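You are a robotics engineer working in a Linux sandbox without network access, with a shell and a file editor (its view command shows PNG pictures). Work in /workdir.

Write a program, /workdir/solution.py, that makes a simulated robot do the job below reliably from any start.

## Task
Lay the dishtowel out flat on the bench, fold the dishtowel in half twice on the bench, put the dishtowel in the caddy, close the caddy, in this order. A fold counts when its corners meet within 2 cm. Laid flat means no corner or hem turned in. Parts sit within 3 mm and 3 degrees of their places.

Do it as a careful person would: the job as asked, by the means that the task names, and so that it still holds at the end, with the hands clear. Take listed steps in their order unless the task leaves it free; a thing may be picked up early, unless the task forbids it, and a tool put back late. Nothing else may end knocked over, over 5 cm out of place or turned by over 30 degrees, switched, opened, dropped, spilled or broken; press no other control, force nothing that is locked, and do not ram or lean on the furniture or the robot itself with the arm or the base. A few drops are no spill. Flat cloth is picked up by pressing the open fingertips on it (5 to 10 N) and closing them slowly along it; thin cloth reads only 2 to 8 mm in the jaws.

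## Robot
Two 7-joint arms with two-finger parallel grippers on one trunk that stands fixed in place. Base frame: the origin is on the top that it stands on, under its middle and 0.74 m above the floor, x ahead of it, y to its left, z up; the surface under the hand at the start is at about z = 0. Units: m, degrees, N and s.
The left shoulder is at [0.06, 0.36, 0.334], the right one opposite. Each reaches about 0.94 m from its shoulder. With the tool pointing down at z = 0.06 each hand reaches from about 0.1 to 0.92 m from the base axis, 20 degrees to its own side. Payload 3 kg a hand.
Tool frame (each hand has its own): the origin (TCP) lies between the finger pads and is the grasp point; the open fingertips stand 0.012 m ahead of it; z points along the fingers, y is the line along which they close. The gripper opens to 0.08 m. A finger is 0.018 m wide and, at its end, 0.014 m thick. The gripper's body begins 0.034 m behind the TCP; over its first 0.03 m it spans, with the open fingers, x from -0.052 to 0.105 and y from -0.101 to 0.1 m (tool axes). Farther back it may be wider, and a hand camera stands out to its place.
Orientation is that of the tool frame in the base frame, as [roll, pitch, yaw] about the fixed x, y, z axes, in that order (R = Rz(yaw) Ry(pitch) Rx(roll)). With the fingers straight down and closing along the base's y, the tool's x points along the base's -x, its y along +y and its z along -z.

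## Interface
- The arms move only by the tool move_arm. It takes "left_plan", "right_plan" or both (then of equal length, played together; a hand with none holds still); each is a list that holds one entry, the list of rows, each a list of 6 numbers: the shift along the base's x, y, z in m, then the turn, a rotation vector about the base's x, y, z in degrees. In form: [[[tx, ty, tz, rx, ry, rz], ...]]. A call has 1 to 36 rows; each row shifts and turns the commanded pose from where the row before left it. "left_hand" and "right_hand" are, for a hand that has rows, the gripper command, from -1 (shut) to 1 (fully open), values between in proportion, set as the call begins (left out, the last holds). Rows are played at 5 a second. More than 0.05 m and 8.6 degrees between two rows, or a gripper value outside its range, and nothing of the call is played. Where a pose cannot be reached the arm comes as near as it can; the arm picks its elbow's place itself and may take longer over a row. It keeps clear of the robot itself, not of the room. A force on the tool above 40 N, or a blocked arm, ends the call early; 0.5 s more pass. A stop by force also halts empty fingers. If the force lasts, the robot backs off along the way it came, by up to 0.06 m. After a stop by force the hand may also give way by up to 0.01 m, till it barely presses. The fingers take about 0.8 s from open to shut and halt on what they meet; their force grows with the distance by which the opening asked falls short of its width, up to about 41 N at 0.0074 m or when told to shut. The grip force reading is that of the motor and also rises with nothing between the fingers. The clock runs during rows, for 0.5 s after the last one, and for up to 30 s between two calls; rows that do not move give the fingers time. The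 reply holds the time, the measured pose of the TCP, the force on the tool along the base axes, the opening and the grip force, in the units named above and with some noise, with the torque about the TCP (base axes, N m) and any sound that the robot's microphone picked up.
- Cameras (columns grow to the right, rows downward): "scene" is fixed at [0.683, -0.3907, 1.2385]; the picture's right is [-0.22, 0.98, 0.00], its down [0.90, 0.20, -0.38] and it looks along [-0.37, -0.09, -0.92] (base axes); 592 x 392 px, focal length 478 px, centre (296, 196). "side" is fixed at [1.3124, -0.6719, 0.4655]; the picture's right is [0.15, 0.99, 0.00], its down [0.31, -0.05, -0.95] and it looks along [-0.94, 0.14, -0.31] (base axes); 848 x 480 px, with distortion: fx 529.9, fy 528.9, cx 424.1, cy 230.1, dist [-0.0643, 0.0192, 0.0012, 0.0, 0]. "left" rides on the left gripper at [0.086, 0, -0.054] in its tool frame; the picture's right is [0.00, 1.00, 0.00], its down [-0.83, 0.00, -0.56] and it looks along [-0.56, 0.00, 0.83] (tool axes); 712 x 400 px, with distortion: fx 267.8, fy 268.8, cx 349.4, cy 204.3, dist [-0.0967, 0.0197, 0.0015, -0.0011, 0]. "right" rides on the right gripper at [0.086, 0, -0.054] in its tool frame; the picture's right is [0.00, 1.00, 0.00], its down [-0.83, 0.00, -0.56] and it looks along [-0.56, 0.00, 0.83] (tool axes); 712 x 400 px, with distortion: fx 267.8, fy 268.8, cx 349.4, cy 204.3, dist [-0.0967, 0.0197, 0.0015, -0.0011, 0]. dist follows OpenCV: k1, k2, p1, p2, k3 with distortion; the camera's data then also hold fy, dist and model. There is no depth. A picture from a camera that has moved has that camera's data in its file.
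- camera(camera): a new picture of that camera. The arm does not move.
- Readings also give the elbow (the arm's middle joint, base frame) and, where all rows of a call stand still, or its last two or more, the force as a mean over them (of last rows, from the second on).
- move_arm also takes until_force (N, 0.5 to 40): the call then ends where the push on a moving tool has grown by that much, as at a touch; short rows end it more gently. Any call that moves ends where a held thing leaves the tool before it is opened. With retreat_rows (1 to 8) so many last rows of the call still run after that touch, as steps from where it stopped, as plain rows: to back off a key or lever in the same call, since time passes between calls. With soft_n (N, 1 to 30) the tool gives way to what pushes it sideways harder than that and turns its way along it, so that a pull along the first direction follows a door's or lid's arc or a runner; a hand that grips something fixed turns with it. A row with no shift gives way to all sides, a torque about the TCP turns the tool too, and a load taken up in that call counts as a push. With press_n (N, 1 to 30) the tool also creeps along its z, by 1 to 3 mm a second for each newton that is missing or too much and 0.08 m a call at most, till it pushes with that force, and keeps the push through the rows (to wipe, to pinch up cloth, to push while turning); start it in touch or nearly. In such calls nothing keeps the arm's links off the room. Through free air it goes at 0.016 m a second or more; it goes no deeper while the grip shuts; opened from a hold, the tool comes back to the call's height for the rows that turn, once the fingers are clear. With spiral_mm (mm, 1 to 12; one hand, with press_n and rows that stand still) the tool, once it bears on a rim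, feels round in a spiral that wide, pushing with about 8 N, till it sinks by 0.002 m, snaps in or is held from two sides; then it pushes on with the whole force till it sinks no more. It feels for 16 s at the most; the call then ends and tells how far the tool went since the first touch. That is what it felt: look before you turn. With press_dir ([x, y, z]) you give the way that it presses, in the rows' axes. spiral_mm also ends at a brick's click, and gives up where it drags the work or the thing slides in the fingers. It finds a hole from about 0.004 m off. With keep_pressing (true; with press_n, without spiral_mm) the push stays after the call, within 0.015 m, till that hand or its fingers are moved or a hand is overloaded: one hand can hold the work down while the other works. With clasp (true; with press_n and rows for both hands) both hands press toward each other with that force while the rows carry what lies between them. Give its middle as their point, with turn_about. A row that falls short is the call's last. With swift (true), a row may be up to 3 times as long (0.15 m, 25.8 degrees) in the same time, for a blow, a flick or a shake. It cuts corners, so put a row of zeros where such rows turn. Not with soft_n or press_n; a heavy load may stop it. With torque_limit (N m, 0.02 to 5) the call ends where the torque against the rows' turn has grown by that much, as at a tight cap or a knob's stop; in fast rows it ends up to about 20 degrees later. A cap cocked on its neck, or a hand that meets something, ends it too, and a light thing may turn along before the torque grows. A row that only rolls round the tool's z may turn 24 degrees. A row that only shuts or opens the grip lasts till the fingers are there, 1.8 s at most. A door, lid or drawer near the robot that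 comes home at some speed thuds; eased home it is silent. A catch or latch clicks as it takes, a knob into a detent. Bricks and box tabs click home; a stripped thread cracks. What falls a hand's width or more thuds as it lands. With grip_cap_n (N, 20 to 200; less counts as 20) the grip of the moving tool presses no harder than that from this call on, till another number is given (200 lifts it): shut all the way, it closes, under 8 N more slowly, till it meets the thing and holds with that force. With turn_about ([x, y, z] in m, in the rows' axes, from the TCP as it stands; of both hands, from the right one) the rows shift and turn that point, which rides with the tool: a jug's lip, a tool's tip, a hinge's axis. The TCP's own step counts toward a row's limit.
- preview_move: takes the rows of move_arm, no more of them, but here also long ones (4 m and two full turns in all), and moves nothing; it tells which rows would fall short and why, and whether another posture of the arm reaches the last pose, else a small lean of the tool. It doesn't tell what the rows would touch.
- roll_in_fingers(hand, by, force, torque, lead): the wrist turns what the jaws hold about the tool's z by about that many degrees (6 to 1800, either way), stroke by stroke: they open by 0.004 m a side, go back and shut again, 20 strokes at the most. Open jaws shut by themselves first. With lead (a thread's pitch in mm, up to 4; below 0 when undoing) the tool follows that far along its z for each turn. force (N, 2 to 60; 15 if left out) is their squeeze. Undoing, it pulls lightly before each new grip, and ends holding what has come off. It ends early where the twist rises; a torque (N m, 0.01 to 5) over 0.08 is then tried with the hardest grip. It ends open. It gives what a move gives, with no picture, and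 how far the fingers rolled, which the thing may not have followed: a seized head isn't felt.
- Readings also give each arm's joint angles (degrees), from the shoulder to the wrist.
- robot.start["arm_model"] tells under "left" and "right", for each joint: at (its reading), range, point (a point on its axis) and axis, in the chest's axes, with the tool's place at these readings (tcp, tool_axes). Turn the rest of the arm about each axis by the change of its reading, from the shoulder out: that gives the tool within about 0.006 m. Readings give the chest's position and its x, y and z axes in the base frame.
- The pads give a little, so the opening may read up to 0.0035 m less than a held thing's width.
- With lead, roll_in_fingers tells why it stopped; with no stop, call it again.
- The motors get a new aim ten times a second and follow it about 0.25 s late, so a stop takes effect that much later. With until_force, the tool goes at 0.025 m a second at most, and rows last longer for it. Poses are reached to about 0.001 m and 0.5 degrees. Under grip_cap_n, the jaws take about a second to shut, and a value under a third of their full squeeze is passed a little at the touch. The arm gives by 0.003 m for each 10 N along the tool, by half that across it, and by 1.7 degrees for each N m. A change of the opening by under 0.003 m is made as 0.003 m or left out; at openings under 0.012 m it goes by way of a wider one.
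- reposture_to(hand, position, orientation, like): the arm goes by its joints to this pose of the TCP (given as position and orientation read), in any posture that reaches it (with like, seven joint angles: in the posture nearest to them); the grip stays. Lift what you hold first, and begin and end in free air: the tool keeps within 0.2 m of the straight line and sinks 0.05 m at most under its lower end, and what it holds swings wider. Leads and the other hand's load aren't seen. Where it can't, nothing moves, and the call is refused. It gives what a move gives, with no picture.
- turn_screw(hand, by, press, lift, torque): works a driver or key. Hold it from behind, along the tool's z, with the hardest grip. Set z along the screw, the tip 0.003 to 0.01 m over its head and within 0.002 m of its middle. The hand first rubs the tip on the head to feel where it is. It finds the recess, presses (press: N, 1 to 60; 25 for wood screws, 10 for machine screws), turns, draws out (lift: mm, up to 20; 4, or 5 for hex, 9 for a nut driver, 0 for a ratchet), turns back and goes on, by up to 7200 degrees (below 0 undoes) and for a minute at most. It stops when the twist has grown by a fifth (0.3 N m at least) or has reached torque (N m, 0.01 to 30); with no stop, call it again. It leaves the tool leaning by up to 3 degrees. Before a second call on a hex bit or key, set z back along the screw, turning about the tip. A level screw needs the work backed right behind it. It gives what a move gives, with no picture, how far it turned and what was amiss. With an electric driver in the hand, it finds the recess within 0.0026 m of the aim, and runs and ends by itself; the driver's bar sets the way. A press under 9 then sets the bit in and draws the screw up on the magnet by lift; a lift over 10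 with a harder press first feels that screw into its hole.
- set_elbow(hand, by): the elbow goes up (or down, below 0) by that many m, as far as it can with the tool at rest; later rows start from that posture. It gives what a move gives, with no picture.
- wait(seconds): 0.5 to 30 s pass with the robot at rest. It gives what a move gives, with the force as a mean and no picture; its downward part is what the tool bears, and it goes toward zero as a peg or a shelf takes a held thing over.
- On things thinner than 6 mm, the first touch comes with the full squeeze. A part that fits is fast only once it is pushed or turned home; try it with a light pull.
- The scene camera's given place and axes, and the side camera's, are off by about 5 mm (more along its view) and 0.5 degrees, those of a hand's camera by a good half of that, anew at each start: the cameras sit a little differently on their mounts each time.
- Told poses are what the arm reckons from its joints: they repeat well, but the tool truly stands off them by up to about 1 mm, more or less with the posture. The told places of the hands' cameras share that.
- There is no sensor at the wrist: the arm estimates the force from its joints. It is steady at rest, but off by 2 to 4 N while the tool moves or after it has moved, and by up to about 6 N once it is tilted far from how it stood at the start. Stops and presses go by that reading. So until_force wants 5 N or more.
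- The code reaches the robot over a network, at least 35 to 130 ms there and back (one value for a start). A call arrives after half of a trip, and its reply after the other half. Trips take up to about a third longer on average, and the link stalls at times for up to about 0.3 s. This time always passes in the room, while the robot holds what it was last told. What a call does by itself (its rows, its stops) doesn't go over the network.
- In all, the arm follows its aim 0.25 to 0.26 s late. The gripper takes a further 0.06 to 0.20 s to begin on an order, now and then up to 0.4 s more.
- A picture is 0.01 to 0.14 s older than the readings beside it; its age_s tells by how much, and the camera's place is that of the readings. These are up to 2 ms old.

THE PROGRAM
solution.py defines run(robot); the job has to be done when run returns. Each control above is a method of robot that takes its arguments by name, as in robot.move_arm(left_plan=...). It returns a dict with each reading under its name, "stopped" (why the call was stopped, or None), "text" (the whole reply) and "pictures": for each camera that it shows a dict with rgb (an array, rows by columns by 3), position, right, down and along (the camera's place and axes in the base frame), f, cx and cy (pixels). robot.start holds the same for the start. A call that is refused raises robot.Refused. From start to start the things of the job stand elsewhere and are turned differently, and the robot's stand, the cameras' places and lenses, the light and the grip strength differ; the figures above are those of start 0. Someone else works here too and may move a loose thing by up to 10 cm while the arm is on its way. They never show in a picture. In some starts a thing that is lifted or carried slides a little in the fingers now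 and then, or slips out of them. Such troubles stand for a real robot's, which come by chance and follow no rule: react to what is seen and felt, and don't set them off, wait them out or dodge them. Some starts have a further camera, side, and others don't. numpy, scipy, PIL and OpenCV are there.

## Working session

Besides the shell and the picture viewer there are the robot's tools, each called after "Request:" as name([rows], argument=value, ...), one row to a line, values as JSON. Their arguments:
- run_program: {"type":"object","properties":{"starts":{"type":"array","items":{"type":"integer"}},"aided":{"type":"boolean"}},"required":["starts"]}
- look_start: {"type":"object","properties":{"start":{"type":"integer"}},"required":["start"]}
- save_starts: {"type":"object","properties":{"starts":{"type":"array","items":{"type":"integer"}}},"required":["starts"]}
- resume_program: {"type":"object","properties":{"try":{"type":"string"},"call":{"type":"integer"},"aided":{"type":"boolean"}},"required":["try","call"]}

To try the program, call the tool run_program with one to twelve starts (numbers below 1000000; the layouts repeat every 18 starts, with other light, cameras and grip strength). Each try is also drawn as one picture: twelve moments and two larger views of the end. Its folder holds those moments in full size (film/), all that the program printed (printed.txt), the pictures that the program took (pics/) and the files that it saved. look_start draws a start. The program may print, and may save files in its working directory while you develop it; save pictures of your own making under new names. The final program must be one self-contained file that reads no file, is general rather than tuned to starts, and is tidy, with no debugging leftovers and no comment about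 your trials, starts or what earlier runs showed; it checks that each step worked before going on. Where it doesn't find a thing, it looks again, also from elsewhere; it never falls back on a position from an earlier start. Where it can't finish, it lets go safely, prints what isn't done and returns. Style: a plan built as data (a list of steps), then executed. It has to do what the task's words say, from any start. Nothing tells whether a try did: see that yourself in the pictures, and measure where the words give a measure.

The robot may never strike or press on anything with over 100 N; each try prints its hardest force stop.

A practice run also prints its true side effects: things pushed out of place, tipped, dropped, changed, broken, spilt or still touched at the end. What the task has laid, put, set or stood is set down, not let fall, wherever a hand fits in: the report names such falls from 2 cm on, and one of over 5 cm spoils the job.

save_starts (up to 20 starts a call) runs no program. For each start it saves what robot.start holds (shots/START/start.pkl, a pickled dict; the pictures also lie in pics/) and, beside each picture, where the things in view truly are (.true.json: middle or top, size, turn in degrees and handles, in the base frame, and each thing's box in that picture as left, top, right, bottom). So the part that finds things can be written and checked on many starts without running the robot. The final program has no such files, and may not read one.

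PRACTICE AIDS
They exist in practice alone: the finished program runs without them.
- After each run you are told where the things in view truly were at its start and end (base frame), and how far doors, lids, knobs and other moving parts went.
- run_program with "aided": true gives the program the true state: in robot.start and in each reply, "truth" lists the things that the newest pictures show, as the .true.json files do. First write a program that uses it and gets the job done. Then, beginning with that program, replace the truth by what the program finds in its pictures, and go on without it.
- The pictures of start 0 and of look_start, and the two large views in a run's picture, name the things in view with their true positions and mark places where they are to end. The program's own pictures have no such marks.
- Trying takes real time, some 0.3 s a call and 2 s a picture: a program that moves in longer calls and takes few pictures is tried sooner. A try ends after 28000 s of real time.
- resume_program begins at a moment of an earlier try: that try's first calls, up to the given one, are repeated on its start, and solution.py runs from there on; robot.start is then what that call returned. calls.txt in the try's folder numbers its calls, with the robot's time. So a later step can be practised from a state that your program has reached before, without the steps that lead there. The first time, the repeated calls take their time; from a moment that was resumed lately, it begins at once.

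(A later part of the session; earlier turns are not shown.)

Request:
run_program(starts=[136,137,138,139,140,141,142,143,144,145,146,147], aided=false)

```text
start 136: the program ran to its end; ended at 493 s after 250 calls; force stops 0; side effects: none; picture: runs/060_start136/film.png
truly, at the start (base frame, m): dishtowel middle [0.062, -0.774, 0.018], its own corners [[0.093, -0.858, 0.003], [0.164, -0.691, 0.003], [-0.031, -0.69, 0.003], [-0.02, -0.918, 0.003]], 32% lying open; bench top [0.152, -0.235, 0.0], turned 90.0 degrees; towel box top [0.342, 0.06, 0.004], turned 90.0 degrees; caddy lid middle [0.404, -0.651, 0.018], turned -5.0 degrees; caddy middle [0.342, 0.06, 0.028], turned 90.0 degrees
truly, at the end (base frame, m): dishtowel middle [0.327, 0.066, 0.016], its own corners [[0.429, 0.135, 0.012], [0.432, 0.13, 0.018], [0.417, 0.135, 0.03], [0.435, 0.123, 0.007]], 26% lying open; bench top [0.152, -0.235, 0.0], turned 90.0 degrees; towel box top [0.343, 0.061, 0.004], turned 90.0 degrees; caddy lid middle [0.343, 0.061, 0.065], turned 89.0 degrees

start 137: the program ran to its end; ended at 486 s after 236 calls; force stops 0; side effects: none; picture: runs/060_start137/film.png
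truly, at the start (base frame, m): dishtowel middle [0.089, -0.807, 0.018], its own corners [[0.115, -0.878, 0.003], [0.187, -0.72, 0.003], [-0.006, -0.729, 0.003], [0.018, -0.957, 0.003]], 32% lying open; bench top [0.152, -0.335, 0.0], turned 90.0 degrees; towel box top [0.342, -0.04, 0.004], turned 90.0 degrees; caddy lid middle [0.381, -0.84, 0.018], turned 18.0 degrees; caddy middle [0.342, -0.04, 0.028], turned 90.0 degrees
truly, at the end (base frame, m): dishtowel middle [0.326, -0.04, 0.016], its own corners [[0.428, 0.032, 0.012], [0.429, 0.028, 0.018], [0.416, 0.032, 0.027], [0.429, 0.026, 0.007]], 25% lying open; bench top [0.152, -0.335, 0.0], turned 90.0 degrees; towel box top [0.341, -0.039, 0.004], turned 90.0 degrees; caddy lid middle [0.34, -0.038, 0.065], turned 90.0 degrees

start 138: the program ran to its end; ended at 1312 s after 613 calls; force stops 0; side effects: hand towel is still touched; picture: runs/060_start138/film.png
truly, at the start (base frame, m): dishtowel middle [0.055, -0.812, 0.019], its own corners [[0.084, -0.898, 0.003], [0.165, -0.741, 0.003], [-0.03, -0.714, 0.003], [-0.026, -0.953, 0.003]], 32% lying open; bench top [0.152, -0.335, 0.0], turned 90.0 degrees; towel box top [0.342, -0.04, 0.004], turned 90.0 degrees; caddy lid middle [0.388, -0.76, 0.018], turned 90.0 degrees; caddy middle [0.342, -0.04, 0.028], turned 90.0 degrees
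truly, at the end (base frame, m): dishtowel middle [0.394, -0.429, 0.009], its own corners [[0.459, -0.636, 0.007], [0.459, -0.225, 0.01], [0.45, -0.216, 0.003], [0.452, -0.632, 0.003]], 44% lying open; bench top [0.152, -0.335, 0.0], turned 90.0 degrees; towel box top [0.389, 0.059, 0.004], turned 0.0 degrees; caddy lid middle [0.4, -0.811, 0.018], turned 90.0 degrees; caddy middle [0.389, 0.059, 0.028], turned 0.0 degrees

start 139: the program ran to its end; ended at 577 s after 281 calls; force stops 0; side effects: none; picture: runs/060_start139/film.png
truly, at the start (base frame, m): dishtowel middle [0.094, -0.846, 0.019], its own corners [[0.108, -0.934, 0.003], [0.207, -0.785, 0.003], [0.013, -0.745, 0.003], [-0.001, -0.966, 0.004]], 30% lying open; bench top [0.152, -0.335, 0.0], turned 90.0 degrees; towel box top [0.342, -0.04, 0.004], turned 90.0 degrees; caddy lid middle [0.352, -0.787, 0.018], turned -7.0 degrees; caddy middle [0.342, -0.04, 0.028], turned 90.0 degrees
truly, at the end (base frame, m): dishtowel middle [0.328, -0.041, 0.016], its own corners [[0.437, 0.016, 0.021], [0.434, 0.022, 0.017], [0.436, 0.019, 0.007], [0.422, 0.017, 0.031]], 26% lying open; bench top [0.152, -0.335, 0.0], turned 90.0 degrees; towel box top [0.342, -0.04, 0.004], turned 90.0 degrees; caddy lid middle [0.342, -0.04, 0.065], turned 90.0 degrees

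start 140: the program ran to its end; ended at 492 s after 244 calls; force stops 0; side effects: none; picture: runs/060_start140/film.png
truly, at the start (base frame, m): dishtowel middle [0.07, -0.833, 0.018], its own corners [[0.109, -0.907, 0.003], [0.154, -0.734, 0.003], [-0.037, -0.771, 0.003], [0.025, -0.987, 0.003]], 31% lying open; bench top [0.152, -0.335, 0.0], turned 90.0 degrees; towel box top [0.342, -0.04, 0.004], turned 90.0 degrees; caddy lid middle [0.362, -0.816, 0.018], turned 173.0 degrees; caddy middle [0.342, -0.04, 0.028], turned 90.0 degrees
truly, at the end (base frame, m): dishtowel middle [0.326, -0.04, 0.016], its own corners [[0.419, 0.023, 0.029], [0.433, 0.021, 0.007], [0.43, 0.027, 0.015], [0.435, 0.021, 0.018]], 25% lying open; bench top [0.152, -0.335, 0.0], turned 90.0 degrees; caddy lid middle [0.341, -0.038, 0.065], turned -90.0 degrees

start 141: the program ran to its end; ended at 782 s after 387 calls; force stops 0; side effects: none; picture: runs/060_start141/film.png
truly, at the start (base frame, m): dishtowel middle [0.103, -0.791, 0.019], its own corners [[0.12, -0.873, 0.003], [0.218, -0.728, 0.003], [0.024, -0.692, 0.003], [-0.003, -0.909, 0.003]], 31% lying open; bench top [0.152, -0.235, 0.0], turned 90.0 degrees; towel box top [0.342, 0.06, 0.004], turned 90.0 degrees; caddy lid middle [0.346, -0.703, 0.018], turned 177.0 degrees; caddy middle [0.342, 0.06, 0.028], turned 90.0 degrees
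truly, at the end (base frame, m): dishtowel middle [0.324, 0.053, 0.016], its own corners [[0.436, 0.101, 0.019], [0.434, 0.11, 0.016], [0.437, 0.106, 0.01], [0.422, 0.102, 0.029]], 26% lying open; bench top [0.152, -0.235, 0.0], turned 90.0 degrees; towel box top [0.342, 0.058, 0.004], turned 89.0 degrees; caddy lid middle [0.341, 0.058, 0.065], turned -91.0 degrees

start 142: the program ran to its end; ended at 395 s after 204 calls; force stops 0; side effects: none; picture: runs/060_start142/film.png
truly, at the start (base frame, m): dishtowel middle [0.065, -0.84, 0.019], its own corners [[0.097, -0.911, 0.003], [0.153, -0.746, 0.003], [-0.04, -0.764, 0.003], [-0.018, -0.975, 0.004]], 31% lying open; bench top [0.152, -0.335, 0.0], turned 90.0 degrees; towel box top [0.342, -0.04, 0.004], turned 90.0 degrees; caddy lid middle [0.361, -0.727, 0.018], turned 7.0 degrees; caddy middle [0.342, -0.04, 0.028], turned 90.0 degrees
truly, at the end (base frame, m): dishtowel middle [0.327, -0.041, 0.016], its own corners [[0.422, 0.019, 0.025], [0.434, 0.019, 0.007], [0.433, 0.025, 0.013], [0.436, 0.018, 0.017]], 26% lying open; bench top [0.152, -0.335, 0.0], turned 90.0 degrees; towel box top [0.342, -0.04, 0.004], turned 90.0 degrees; caddy lid middle [0.343, -0.04, 0.065], turned 90.0 degrees

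start 143: the program ran to its end; ended at 1301 s after 601 calls; force stops 0; side effects: none; picture: runs/060_start143/film.png
truly, at the start (base frame, m): dishtowel middle [0.091, -0.832, 0.018], its own corners [[0.109, -0.912, 0.003], [0.201, -0.764, 0.003], [0.008, -0.744, 0.003], [0.009, -0.956, 0.003]], 30% lying open; bench top [0.152, -0.335, 0.0], turned 90.0 degrees; towel box top [0.342, -0.04, 0.004], turned 90.0 degrees; caddy lid middle [0.393, -0.824, 0.018], turned -106.0 degrees; caddy middle [0.342, -0.04, 0.028], turned 90.0 degrees
truly, at the end (base frame, m): dishtowel middle [0.452, -0.404, -0.002], its own corners [[0.321, -0.191, 0.007], [0.302, -0.604, 0.007], [0.571, -0.612, -0.038], [0.555, -0.213, -0.055]], 88% lying open; bench top [0.152, -0.335, 0.0], turned 90.0 degrees; towel box top [0.39, 0.061, 0.004], turned 0.0 degrees; caddy lid middle [0.396, -0.829, 0.018], turned -89.0 degrees

start 144: the program ran to its end; ended at 473 s after 230 calls; force stops 0; side effects: none; picture: runs/060_start144/film.png
truly, at the start (base frame, m): dishtowel middle [0.088, -0.811, 0.018], its own corners [[0.085, -0.896, 0.003], [0.211, -0.769, 0.003], [0.028, -0.698, 0.003], [-0.042, -0.906, 0.004]], 32% lying open; bench top [0.152, -0.335, 0.0], turned 90.0 degrees; towel box top [0.342, -0.04, 0.004], turned 90.0 degrees; caddy lid middle [0.385, -0.894, 0.018], turned 159.0 degrees; caddy middle [0.342, -0.04, 0.028], turned 90.0 degrees
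truly, at the end (base frame, m): dishtowel middle [0.326, -0.037, 0.016], its own corners [[0.432, 0.026, 0.022], [0.43, 0.03, 0.016], [0.432, 0.029, 0.007], [0.419, 0.027, 0.03]], 26% lying open; bench top [0.152, -0.335, 0.0], turned 90.0 degrees; caddy lid middle [0.342, -0.04, 0.065], turned -90.0 degrees

start 145: the program ran to its end; ended at 493 s after 250 calls; force stops 1, the hardest at 40 N; side effects: none; picture: runs/060_start145/film.png
truly, at the start (base frame, m): dishtowel middle [0.083, -0.719, 0.018], its own corners [[0.127, -0.78, 0.003], [0.159, -0.612, 0.003], [-0.033, -0.658, 0.003], [0.028, -0.878, 0.003]], 34% lying open; bench top [0.152, -0.235, 0.0], turned 90.0 degrees; towel box top [0.342, 0.06, 0.004], turned 90.0 degrees; caddy lid middle [0.391, -0.618, 0.018], turned 14.0 degrees; caddy middle [0.342, 0.06, 0.028], turned 90.0 degrees
truly, at the end (base frame, m): dishtowel middle [0.326, 0.055, 0.016], its own corners [[0.43, 0.125, 0.012], [0.433, 0.121, 0.017], [0.418, 0.122, 0.031], [0.43, 0.118, 0.007]], 26% lying open; bench top [0.152, -0.235, 0.0], turned 90.0 degrees; towel box top [0.342, 0.059, 0.004], turned 90.0 degrees; caddy lid middle [0.341, 0.059, 0.065], turned 90.0 degrees

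start 146: the program ran to its end; ended at 1305 s after 620 calls; force stops 0; side effects: hand towel is still touched; picture: runs/060_start146/film.png
truly, at the start (base frame, m): dishtowel middle [0.108, -0.677, 0.018], its own corners [[0.122, -0.755, 0.003], [0.22, -0.614, 0.003], [0.026, -0.585, 0.003], [0.001, -0.792, 0.003]], 31% lying open; bench top [0.152, -0.235, 0.0], turned 90.0 degrees; towel box top [0.342, 0.06, 0.004], turned 90.0 degrees; caddy lid middle [0.364, -0.649, 0.018], turned 167.0 degrees; caddy middle [0.342, 0.06, 0.028], turned 90.0 degrees
truly, at the end (base frame, m): dishtowel middle [0.45, -0.41, 0.005], its own corners [[0.537, -0.215, 0.003], [0.539, -0.591, 0.003], [0.303, -0.612, 0.006], [0.319, -0.197, 0.004]], 87% lying open; bench top [0.152, -0.235, 0.0], turned 90.0 degrees; towel box top [0.39, 0.062, 0.004], turned 0.0 degrees; caddy lid middle [0.4, -0.81, 0.018], turned -90.0 degrees; caddy middle [0.39, 0.062, 0.028], turned 0.0 degrees

start 147: the program ran to its end; ended at 1303 s after 618 calls; force stops 0; side effects: hand towel is still touched; picture: runs/060_start147/film.png
truly, at the start (base frame, m): dishtowel middle [0.064, -0.778, 0.018], its own corners [[0.075, -0.857, 0.003], [0.177, -0.714, 0.003], [-0.012, -0.671, 0.003], [-0.061, -0.88, 0.004]], 32% lying open; bench top [0.152, -0.335, 0.0], turned 90.0 degrees; towel box top [0.342, -0.04, 0.004], turned 90.0 degrees; caddy lid middle [0.391, -0.8, 0.018], turned 3.0 degrees; caddy middle [0.342, -0.04, 0.028], turned 90.0 degrees
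truly, at the end (base frame, m): dishtowel middle [0.454, -0.403, 0.005], its own corners [[0.319, -0.19, 0.003], [0.304, -0.607, 0.006], [0.541, -0.58, 0.003], [0.566, -0.223, 0.003]], 93% lying open; bench top [0.152, -0.335, 0.0], turned 90.0 degrees; towel box top [0.39, 0.059, 0.004], turned 1.0 degrees; caddy lid middle [0.37, -0.85, 0.018], turned 3.0 degrees; caddy middle [0.39, 0.059, 0.028], turned 1.0 degrees
```

```bash
cd /workdir; ./sm 060 | sed 's/ (100%)\| (10[0-9]%)/ (F)/g; s/CLOSE //g; s/LID //g'
```

```text
136 t=493.1 (32%) H44/0 T10 S39 FORW S28 (77%) H46/0 T3 S42 FORW S30 (F) BACK* S32 (F) FORW* S32 (85%) DRAW (F) |173:fold once| (F) |184:fold again| (49%) 2 ~9 2 ~5 |201:put caddy| (26%) 4 ~9 (25%) 5 ~17 |221:put it| height 0.0 off [-0.451, -0.1012, 0.1787] |249:take away|
137 t=486.0 (32%) H45/0 T110 (42%) H46/0 T1 S41 S40 BACK S32 (93%) FORW* S32 (85%) DRAW (F) |147:fold once| (F) |158:fold again| (49%) 2 ~14 2 ~1 |176:put caddy| (25%) 4 ~6 (24%) 5 ~13 |196:put it| height 0.1 off [-0.5901, -0.3149, -0.095] |235:take away|
138 t=1305.5 (32%) H43/0 T115 (49%) H37/0 (45%) NOTE miss (45%) H34/0 (31%) H39/0 (31%) H46/0 T104 (54%) !143:no corner of towel came to! (54%) H46/0 T112 (48%) H38/0 (35%) H41/0 (43%) H42/0 T3 S34 (38%) H46/0 T116 (37%) H39/0 (44%) H42/0 T7 S36 FORW S32 (92%) BACK* S32 (F) FORW* S33 (88%) DRAW (F) |350:fold once| (F) |361:fold again| (51%) 2 ~9 2 ~2 |378:put caddy| (25%) !382:towel is not folded as it should! (27%) H25/0 (25%) H20/0 (26%) H29/0 (29%) H22/0 (25%) H34/0 (38%) H47/0 T107 (51%) !484:no corner of towel came to! (51%) H42/0 (51%) H46/0 T103 (43%) H47/0 T3 S40 S41 BACK S31 (F) FORW* S33 (87%) DRAW (F) |605:fold once| (F)
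139 t=576.9 (30%) H35/0 (36%) H39/0 (42%) H35/0 (32%) NOTE miss (31%) H46/0 T101 (43%) H47/0 T2 S41 S42 BACK S31 (F) FORW* S33 (86%) DRAW (F) |203:fold once| (F) |214:fold again| (51%) 2 ~4 2 ~4 |232:put caddy| (25%) 4 ~8 (24%) 5 ~14 |252:put it| height 0.0 off [-0.7324, -0.467, -0.2667] |280:take away|
140 t=492.0 !34:fingers missed their hold! (32%) H43/0 T8 S36 S38 BACK S31 (F) FORW* S33 (85%) DRAW (F) |139:fold once| (F) |150:fold again| (49%) 2 ~11 2 ~2 |167:put caddy| (25%) 4 ~14 (24%) 5 ~17 |187:put it| height 16.1 !226:lid does not go into its seat! |226:put it| height 0.2 off [-0.2701, 0.0004, 0.1835] |243:take away|
141 t=782.2 (31%) H44/0 T106 (36%) H44/0 T3 !75:reposture_to was refused: it fou<the arm would meet the oth>! (36%) H45/0 T2 S40 S42 S41 FORW S28 (39%) H43/0 T8 S36 S39 S39 (63%) H48/0 T2 S44 FORW S31 (F) BACK* S32 (F) FORW* S33 (85%) DRAW (F) |308:fold once| (F) |319:fold again| (50%) 2 ~2 2 ~3 |337:put caddy| (25%) 4 ~11 (24%) 5 ~16 |357:put it| height 0.1 off [-0.6323, -0.3392, -0.127] |385:take away|
142 t=394.6 (32%) H47/0 T9 S40 S40 BACK S29 (99%) FORW* S33 (85%) DRAW (F) |126:fold once| (F) |137:fold again| (49%) 2 ~11 2 ~2 |154:put caddy| (25%) 4 ~8 (24%) 5 ~15 |175:put it| height 0.5 off [-0.4912, -0.2197, -0.0064] |203:take away|
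143 t=1301.1 (31%) H34/0 (38%) H47/0 T107 (46%) NOTE miss (45%) H46/0 T7 S39 FORW S29 (90%) H47/0 T15 S42 FORW S32 (92%) BACK* S32 (F) FORW* S33 (87%) DRAW (F) |212:fold once| (F) |223:fold again| (50%) 2 ~6 2 ~5 |240:put caddy| (25%) 4 ~27 !246:corners of folded towel do not m! (27%) H23/0 (28%) H45/0 T103 (36%) H40/0 (43%) H43/0 T2 S36 FORW S31 (F) DRAW (F) BACK* S32 (F) FORW* S33 (86%) DRAW (F) |401:fold once| (F) |412:fold again| (50%) 2 ~4 2 ~8 |429:put caddy| (26%) 4 ~19 !435:corners of folded towel do not m! (27%) H21/0 (25%) H26/0 (33%) H42/0 (36%) H38/0 (41%) H41/0 (47%) H43/0 T7 S36 FORW S29 (83%) BACK* S32 (F) FORW* S32
144 t=473.1 (32%) H44/0 T104 (46%) H46/0 T2 S40 S43 BACK S31 (F) FORW* S33 (89%) DRAW (F) |141:fold once| (F) |152:fold again| (50%) 2 ~6 2 ~3 |169:put caddy| (25%) 4 ~10 (24%) 5 ~14 |190:put it| height -0.4 off [-0.4564, -0.136, 0.0834] |229:take away|
145 t=492.7 (34%) H47/0 T3 S45 !64:stopped in row 1 (left): held th<the held thing left the to>! (60%) H47/0 T2 S43 FORW S32 (F) FORW* S32 (81%) DRAW (F) |141:fold once| (F) |152:fold again| (49%) 2 ~10 2 ~2 |169:put caddy| (25%) 4 ~10 (24%) 5 ~15 |189:put it| height 12.4 FORCE !225:stopped in row 16 (right): force<the force on the tool pass>! |228:put it| height 0.1 off [-0.6901, -0.3396, -0.0997] |249:take away|
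146 t=1303.0 (31%) NOTE miss (34%) NOTE miss (34%) !68:stopped in row 3 (right): held t<the held thing left the to>! (34%) NOTE miss (36%) H44/0 T4 S40 FORW S30 (F) BACK* S33 (F) FORW* S32 (87%) DRAW (F) |172:fold once| (F) |183:fold again| (49%) 2 ~9 2 ~5 |200:put caddy| (26%) 4 ~14 (25%) 5 ~40 !218:corners of folded towel do not m! (27%) H22/0 (26%) H24/0 (28%) H21/0 (25%) H24/0 (28%) H26/0 (37%) H40/0 (45%) !319:no corner of towel came to! (45%) H44/0 T7 S35 S35 (62%) H47/0 T111 (39%) H40/0 (41%) H41/0 (59%) H47/0 T101 (46%) H42/0 T7 S32 (33%) H43/0 T4 S37 FORW !495:stopped in row 3 (right): held t<the held thing left the to>! (52%) NOTE miss (52%) H39/0 (46%) H40/0 (44%) H47/0 T36 S39 FORW S29 (85%) BACK* S32 (F) FORW* S33
147 t=1301.4 !35:fingers missed their hold! (32%) NOTE miss (33%) H46/0 T119 (42%) H41/0 (50%) H45/0 T11 S38 S40 BACK S31 (96%) FORW* S32 (85%) DRAW (F) |180:fold once| (F) |191:fold again| (50%) 2 ~10 2 ~3 |208:put caddy| (25%) 4 ~23 !214:corners of folded towel do not m! (27%) H40/0 (50%) H44/0 T2 S35 S42 S39 FORW S30 (99%) BACK* S34 (F) FORW* S32 (85%) DRAW (F) |352:fold once| (F) |363:fold again| (49%) 2 ~11 2 ~3 |380:put caddy| (25%) 4 ~8 (25%) 5 ~40 !398:corners of folded towel do not m! (27%) H37/0 (46%) H42/0 (53%) H43/0 T2 S34 (52%) H37/0 (39%) H40/0 (50%) H46/0 T2 S42 FORW S29 (73%) H46/0 T114 (49%) H44/0 T2 S38 FORW S30 (F) DRAW (F) FORW* S32
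```

```bash
cd /workdir && wc -l src/*.py && cat src/a_motion.py
```

```text
  235 src/a_motion.py
  293 src/b_vision.py
  604 src/c_job.py
 1132 total
"""Lays the dishtowel flat, folds it twice, puts it in the caddy and closes the caddy."""
from collections import namedtuple
from contextlib import suppress

import cv2
import numpy as np
from scipy import ndimage, optimize
from scipy.spatial.transform import Rotation

HANDS = ("left", "right")
BASE = {"left": np.array([0.06, 0.36]), "right": np.array([0.06, -0.36])}
SHOULDER_HEIGHT = 0.334
FINGERTIP = 0.012
CLOTH = 0.004
TOWEL = np.array([0.41, 0.296])
BOX = np.array([0.26, 0.20])
BOX_HEIGHTS = {"caddy": (0.0, 0.055), "lid": (0.010, 0.014)}
BENCH_FRONT = 0.542


class Trouble(Exception):
    """A move or a check did not come out as it should."""


class Spoilt(Trouble):
    """The towel has to be laid out anew."""


# ---------------------------------------------------------------- geometry

# The hand camera looks towards yaw and the fingers close across it. A lean tips the
# fingers towards yaw, a roll towards yaw + 90.
Pose = namedtuple("Pose", "p yaw lean roll")
Box = namedtuple("Box", "centre yaw")


def unit(v):
    return np.asarray(v, float) / max(np.linalg.norm(v), 1e-9)


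def heading(degrees):
    return np.array([np.cos(np.radians(degrees)), np.sin(np.radians(degrees))])


def bearing(v):
    return float(np.degrees(np.arctan2(v[1], v[0])))


def apart(a, b):
    return float(np.linalg.norm(np.subtract(a[:2], b[:2])))


def near(angle, to, period=360.0):
    return to + (angle - to + period / 2) % period - period / 2


def at(xy, z, yaw=0.0, lean=0.0, roll=0.0):
    return Pose(np.array([xy[0], xy[1], z], float), float(yaw), float(lean), float(roll))


def lifted(pose, z):
    return at(pose.p, z, *pose[1:])


def axes(pose):
    turn = Rotation.from_euler("yxz", [-pose.lean, pose.roll, pose.yaw], degrees=True)
    return turn.as_matrix() @ np.diag([-1.0, 1.0, -1.0])


def blend(a, b, t, around=None):
    p = a.p + t * (b.p - a.p)
    if around is not None:
        u, v = a.p[:2] - around, b.p[:2] - around
        radius = (1 - t) * np.linalg.norm(u) + t * np.linalg.norm(v)
        p[:2] = around + radius * heading((1 - t) * bearing(u) + t * bearing(v))
    return Pose(p, *(u + t * (v - u) for u, v in zip(a[1:], b[1:])))


def easy_yaw(hand, p):
    """The yaw at which the last joint stands in the middle of its range."""
    return bearing(p[:2] - BASE[hand]) + (45 if hand == "right" else -45)


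def reachable(hand, pose):
    fingers = axes(pose)[:, 2]
    flange = pose.p - 0.21 * fingers - np.r_[BASE[hand], SHOULDER_HEIGHT]
    wrist = flange - 0.088 * unit(flange - fingers * (flange @ fingers))
    return 0.235 < np.linalg.norm(wrist) < 0.70 and abs(pose.yaw - easy_yaw(hand, pose.p)) < 150


def within_reach(hand, pose):
    """The pose, moved away from the shoulder if it lies too close to it."""
    outward = np.r_[unit(pose.p[:2] - BASE[hand]), 0.0]
    poses = (pose._replace(p=pose.p + shift * outward) for shift in np.arange(0, 0.3, 0.01))
    return next((moved for moved in poses if reachable(hand, moved)), pose)


def hand_points(pose):
    """Points on the gripper's body, with its camera, on the side of the fingers."""
    lines = (-0.052, 0.101), (0.0, 0.101), (0.05, 0.101), (0.115, 0.035)
    return pose.p + np.array([(x, y, -0.034) for x, half in lines for y in np.linspace(-half, half, 5)]) @ axes(pose).T


def box_corners(box):
    u, v = BOX[0] / 2 * heading(box.yaw), BOX[1] / 2 * heading(box.yaw + 90)
    return box.centre + np.array([u + v, u - v, -u - v, -u + v])


def outside_box(points, box, rounding=0.01):
    """How far points lie outside the footprint of the caddy or its lid (below 0: inside)."""
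    q = (np.asarray(points)[..., :2] - box.centre) @ np.c_[heading(box.yaw), heading(box.yaw + 90)]
    q = np.abs(q) - BOX / 2 + rounding
    return np.linalg.norm(np.maximum(q, 0), axis=-1) + np.minimum(q.max(-1), 0) - rounding


# ---------------------------------------------------------------- arms

class Arms:
    def __init__(self, robot):
        self.robot = robot
        self.now = dict(robot.start)

    def position(self, hand):
        return np.array(self.now[hand + "_position"], float)

    def rotation(self, hand):
        return Rotation.from_euler("xyz", self.now[hand + "_orientation"], degrees=True).as_matrix()

    def pose(self, hand):
        turn = Rotation.from_matrix(self.rotation(hand) @ np.diag([-1.0, 1.0, -1.0]))
        pitch, roll, yaw = turn.as_euler("yxz", degrees=True)
        p = self.position(hand)
        return Pose(p, near(yaw, easy_yaw(hand, p)), -pitch, roll)

    def gap(self, hand):
        return self.now[hand + "_finger_gap"]

    def push(self, hand):
        return self.now[hand + "_contact_force"][2]

    def holds(self, hand):
        return 0.0012 < self.gap(hand) < 0.026

    def call(self, control, **arguments):
        try:
            reply = getattr(self.robot, control)(**arguments)
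        except self.robot.Refused as refusal:
            raise Trouble(f"{control} was refused: {refusal}") from None
        self.now.update(reply)
        return reply

    def play(self, rows, gap=None, **options):
        for first in range(0, len(next(iter(rows.values()))), 36):
            plans = {hand + "_plan": [part[first:first + 36]] for hand, part in rows.items()}
            grips = {} if gap is None else {hand + "_hand": float(np.clip(gap / 0.04 - 1, -1, 1)) for hand in rows}
            stopped = self.call("move_arm", **plans, **grips, **options)["stopped"]
            if stopped:
                return stopped
        return None

    def rest(self, hands, rows=1, gap=None, **options):
        return self.play({hand: [[0.0] * 6] * rows for hand in hands}, gap, **options)

    def move(self, ways, gap=None, step=0.045, swing=False, feel=None, **options):
        """Takes the hands through their poses together. With feel (N), tells if a touch ended the move."""
        ways = {hand: [self.pose(hand)] + ([way] if isinstance(way, Pose) else list(way)) for hand, way in ways.items()}
        trails = {hand: [] for hand in ways}
        for leg in range(1, len(next(iter(ways.values())))):
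            legs = {hand: (way[leg - 1], way[leg], BASE[hand] if swing else None) for hand, way in ways.items()}
            count = 1
            for a, b, around in legs.values():
                line = [blend(a, b, t, around).p for t in np.linspace(0, 1, 9)]
                length = 8 * np.linalg.norm(np.diff(line, axis=0), axis=1).max()
                count = max(count, int(np.ceil(max(length / step, np.linalg.norm(np.subtract(b[1:], a[1:])) / 8))))
            for hand, (a, b, around) in legs.items():
                trails[hand] += [blend(a, b, (i + 1) / count, around) for i in range(count)]
        rows = {hand: self.rows(hand, trail) for hand, trail in trails.items()}
        stopped = self.play(rows, gap, **options, **({"until_force": feel} if feel else {}))
        if stopped and feel and "force" in stopped:
            return True
        if stopped:
            raise Trouble(stopped)
        for hand, way in ways.items():
            if np.linalg.norm(self.position(hand) - way[-1].p) > 0.014:
                raise Trouble(f"the {hand} hand fell short of its pose")
        return False

    def rows(self, hand, trail):
        p, r, rows = self.position(hand), self.rotation(hand), []
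        for pose in trail:
            turn = Rotation.from_matrix(axes(pose) @ r.T).as_rotvec(degrees=True)
            turn *= min(1.0, 8.5 / max(np.linalg.norm(turn), 1e-9))
            rows.append([*map(float, pose.p - p), *map(float, turn)])
            p, r = pose.p, Rotation.from_rotvec(turn, degrees=True).as_matrix() @ r
        return rows

    def rise(self, hands, z=0.11):
        low = {hand: within_reach(hand, lifted(self.pose(hand), z)) for hand in hands if self.position(hand)[2] < z - 0.015}
        if low:
            self.move(low)

    def travel(self, poses, gap=None):
        """Takes empty hands to poses in free air and leaves their elbows up."""
        self.rise(poses)
        try:
            self.move(poses, gap, swing=True)
        except Trouble:
            if self.now["stopped"]:
                raise
        for hand, pose in poses.items():
            if np.linalg.norm(self.position(hand) - pose.p) > 0.007:
                self.reposture(hand, pose)
            elif self.wound_up(hand):
                with suppress(Trouble):
                    self.reposture(hand, pose)
        self.raise_elbows(poses)

    def raise_elbows(self, hands):
        for hand in hands:
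            if self.wound_up(hand):
                self.call("set_elbow", hand=hand, by=0.3)

    def wound_up(self, hand):
        sideways = (self.now[hand + "_elbow"][:2] - BASE[hand]) @ heading(easy_yaw(hand, self.position(hand))
                                                                         + (45 if hand == "right" else 135))
        return abs(self.now[hand + "_joint angles"][2]) > 60 or abs(sideways) > 0.17

    def reposture(self, hand, pose):
        azimuth, side = bearing(pose.p[:2] - BASE[hand]), 1 if hand == "right" else -1
        self.call("reposture_to", hand=hand, position=pose.p.tolist(),
                  orientation=Rotation.from_matrix(axes(pose)).as_euler("xyz", degrees=True).tolist(),
                  like=[side * azimuth, 10.0, 0.0, 115.0, 0.0, 55.0, side * (azimuth - pose.yaw)])
```

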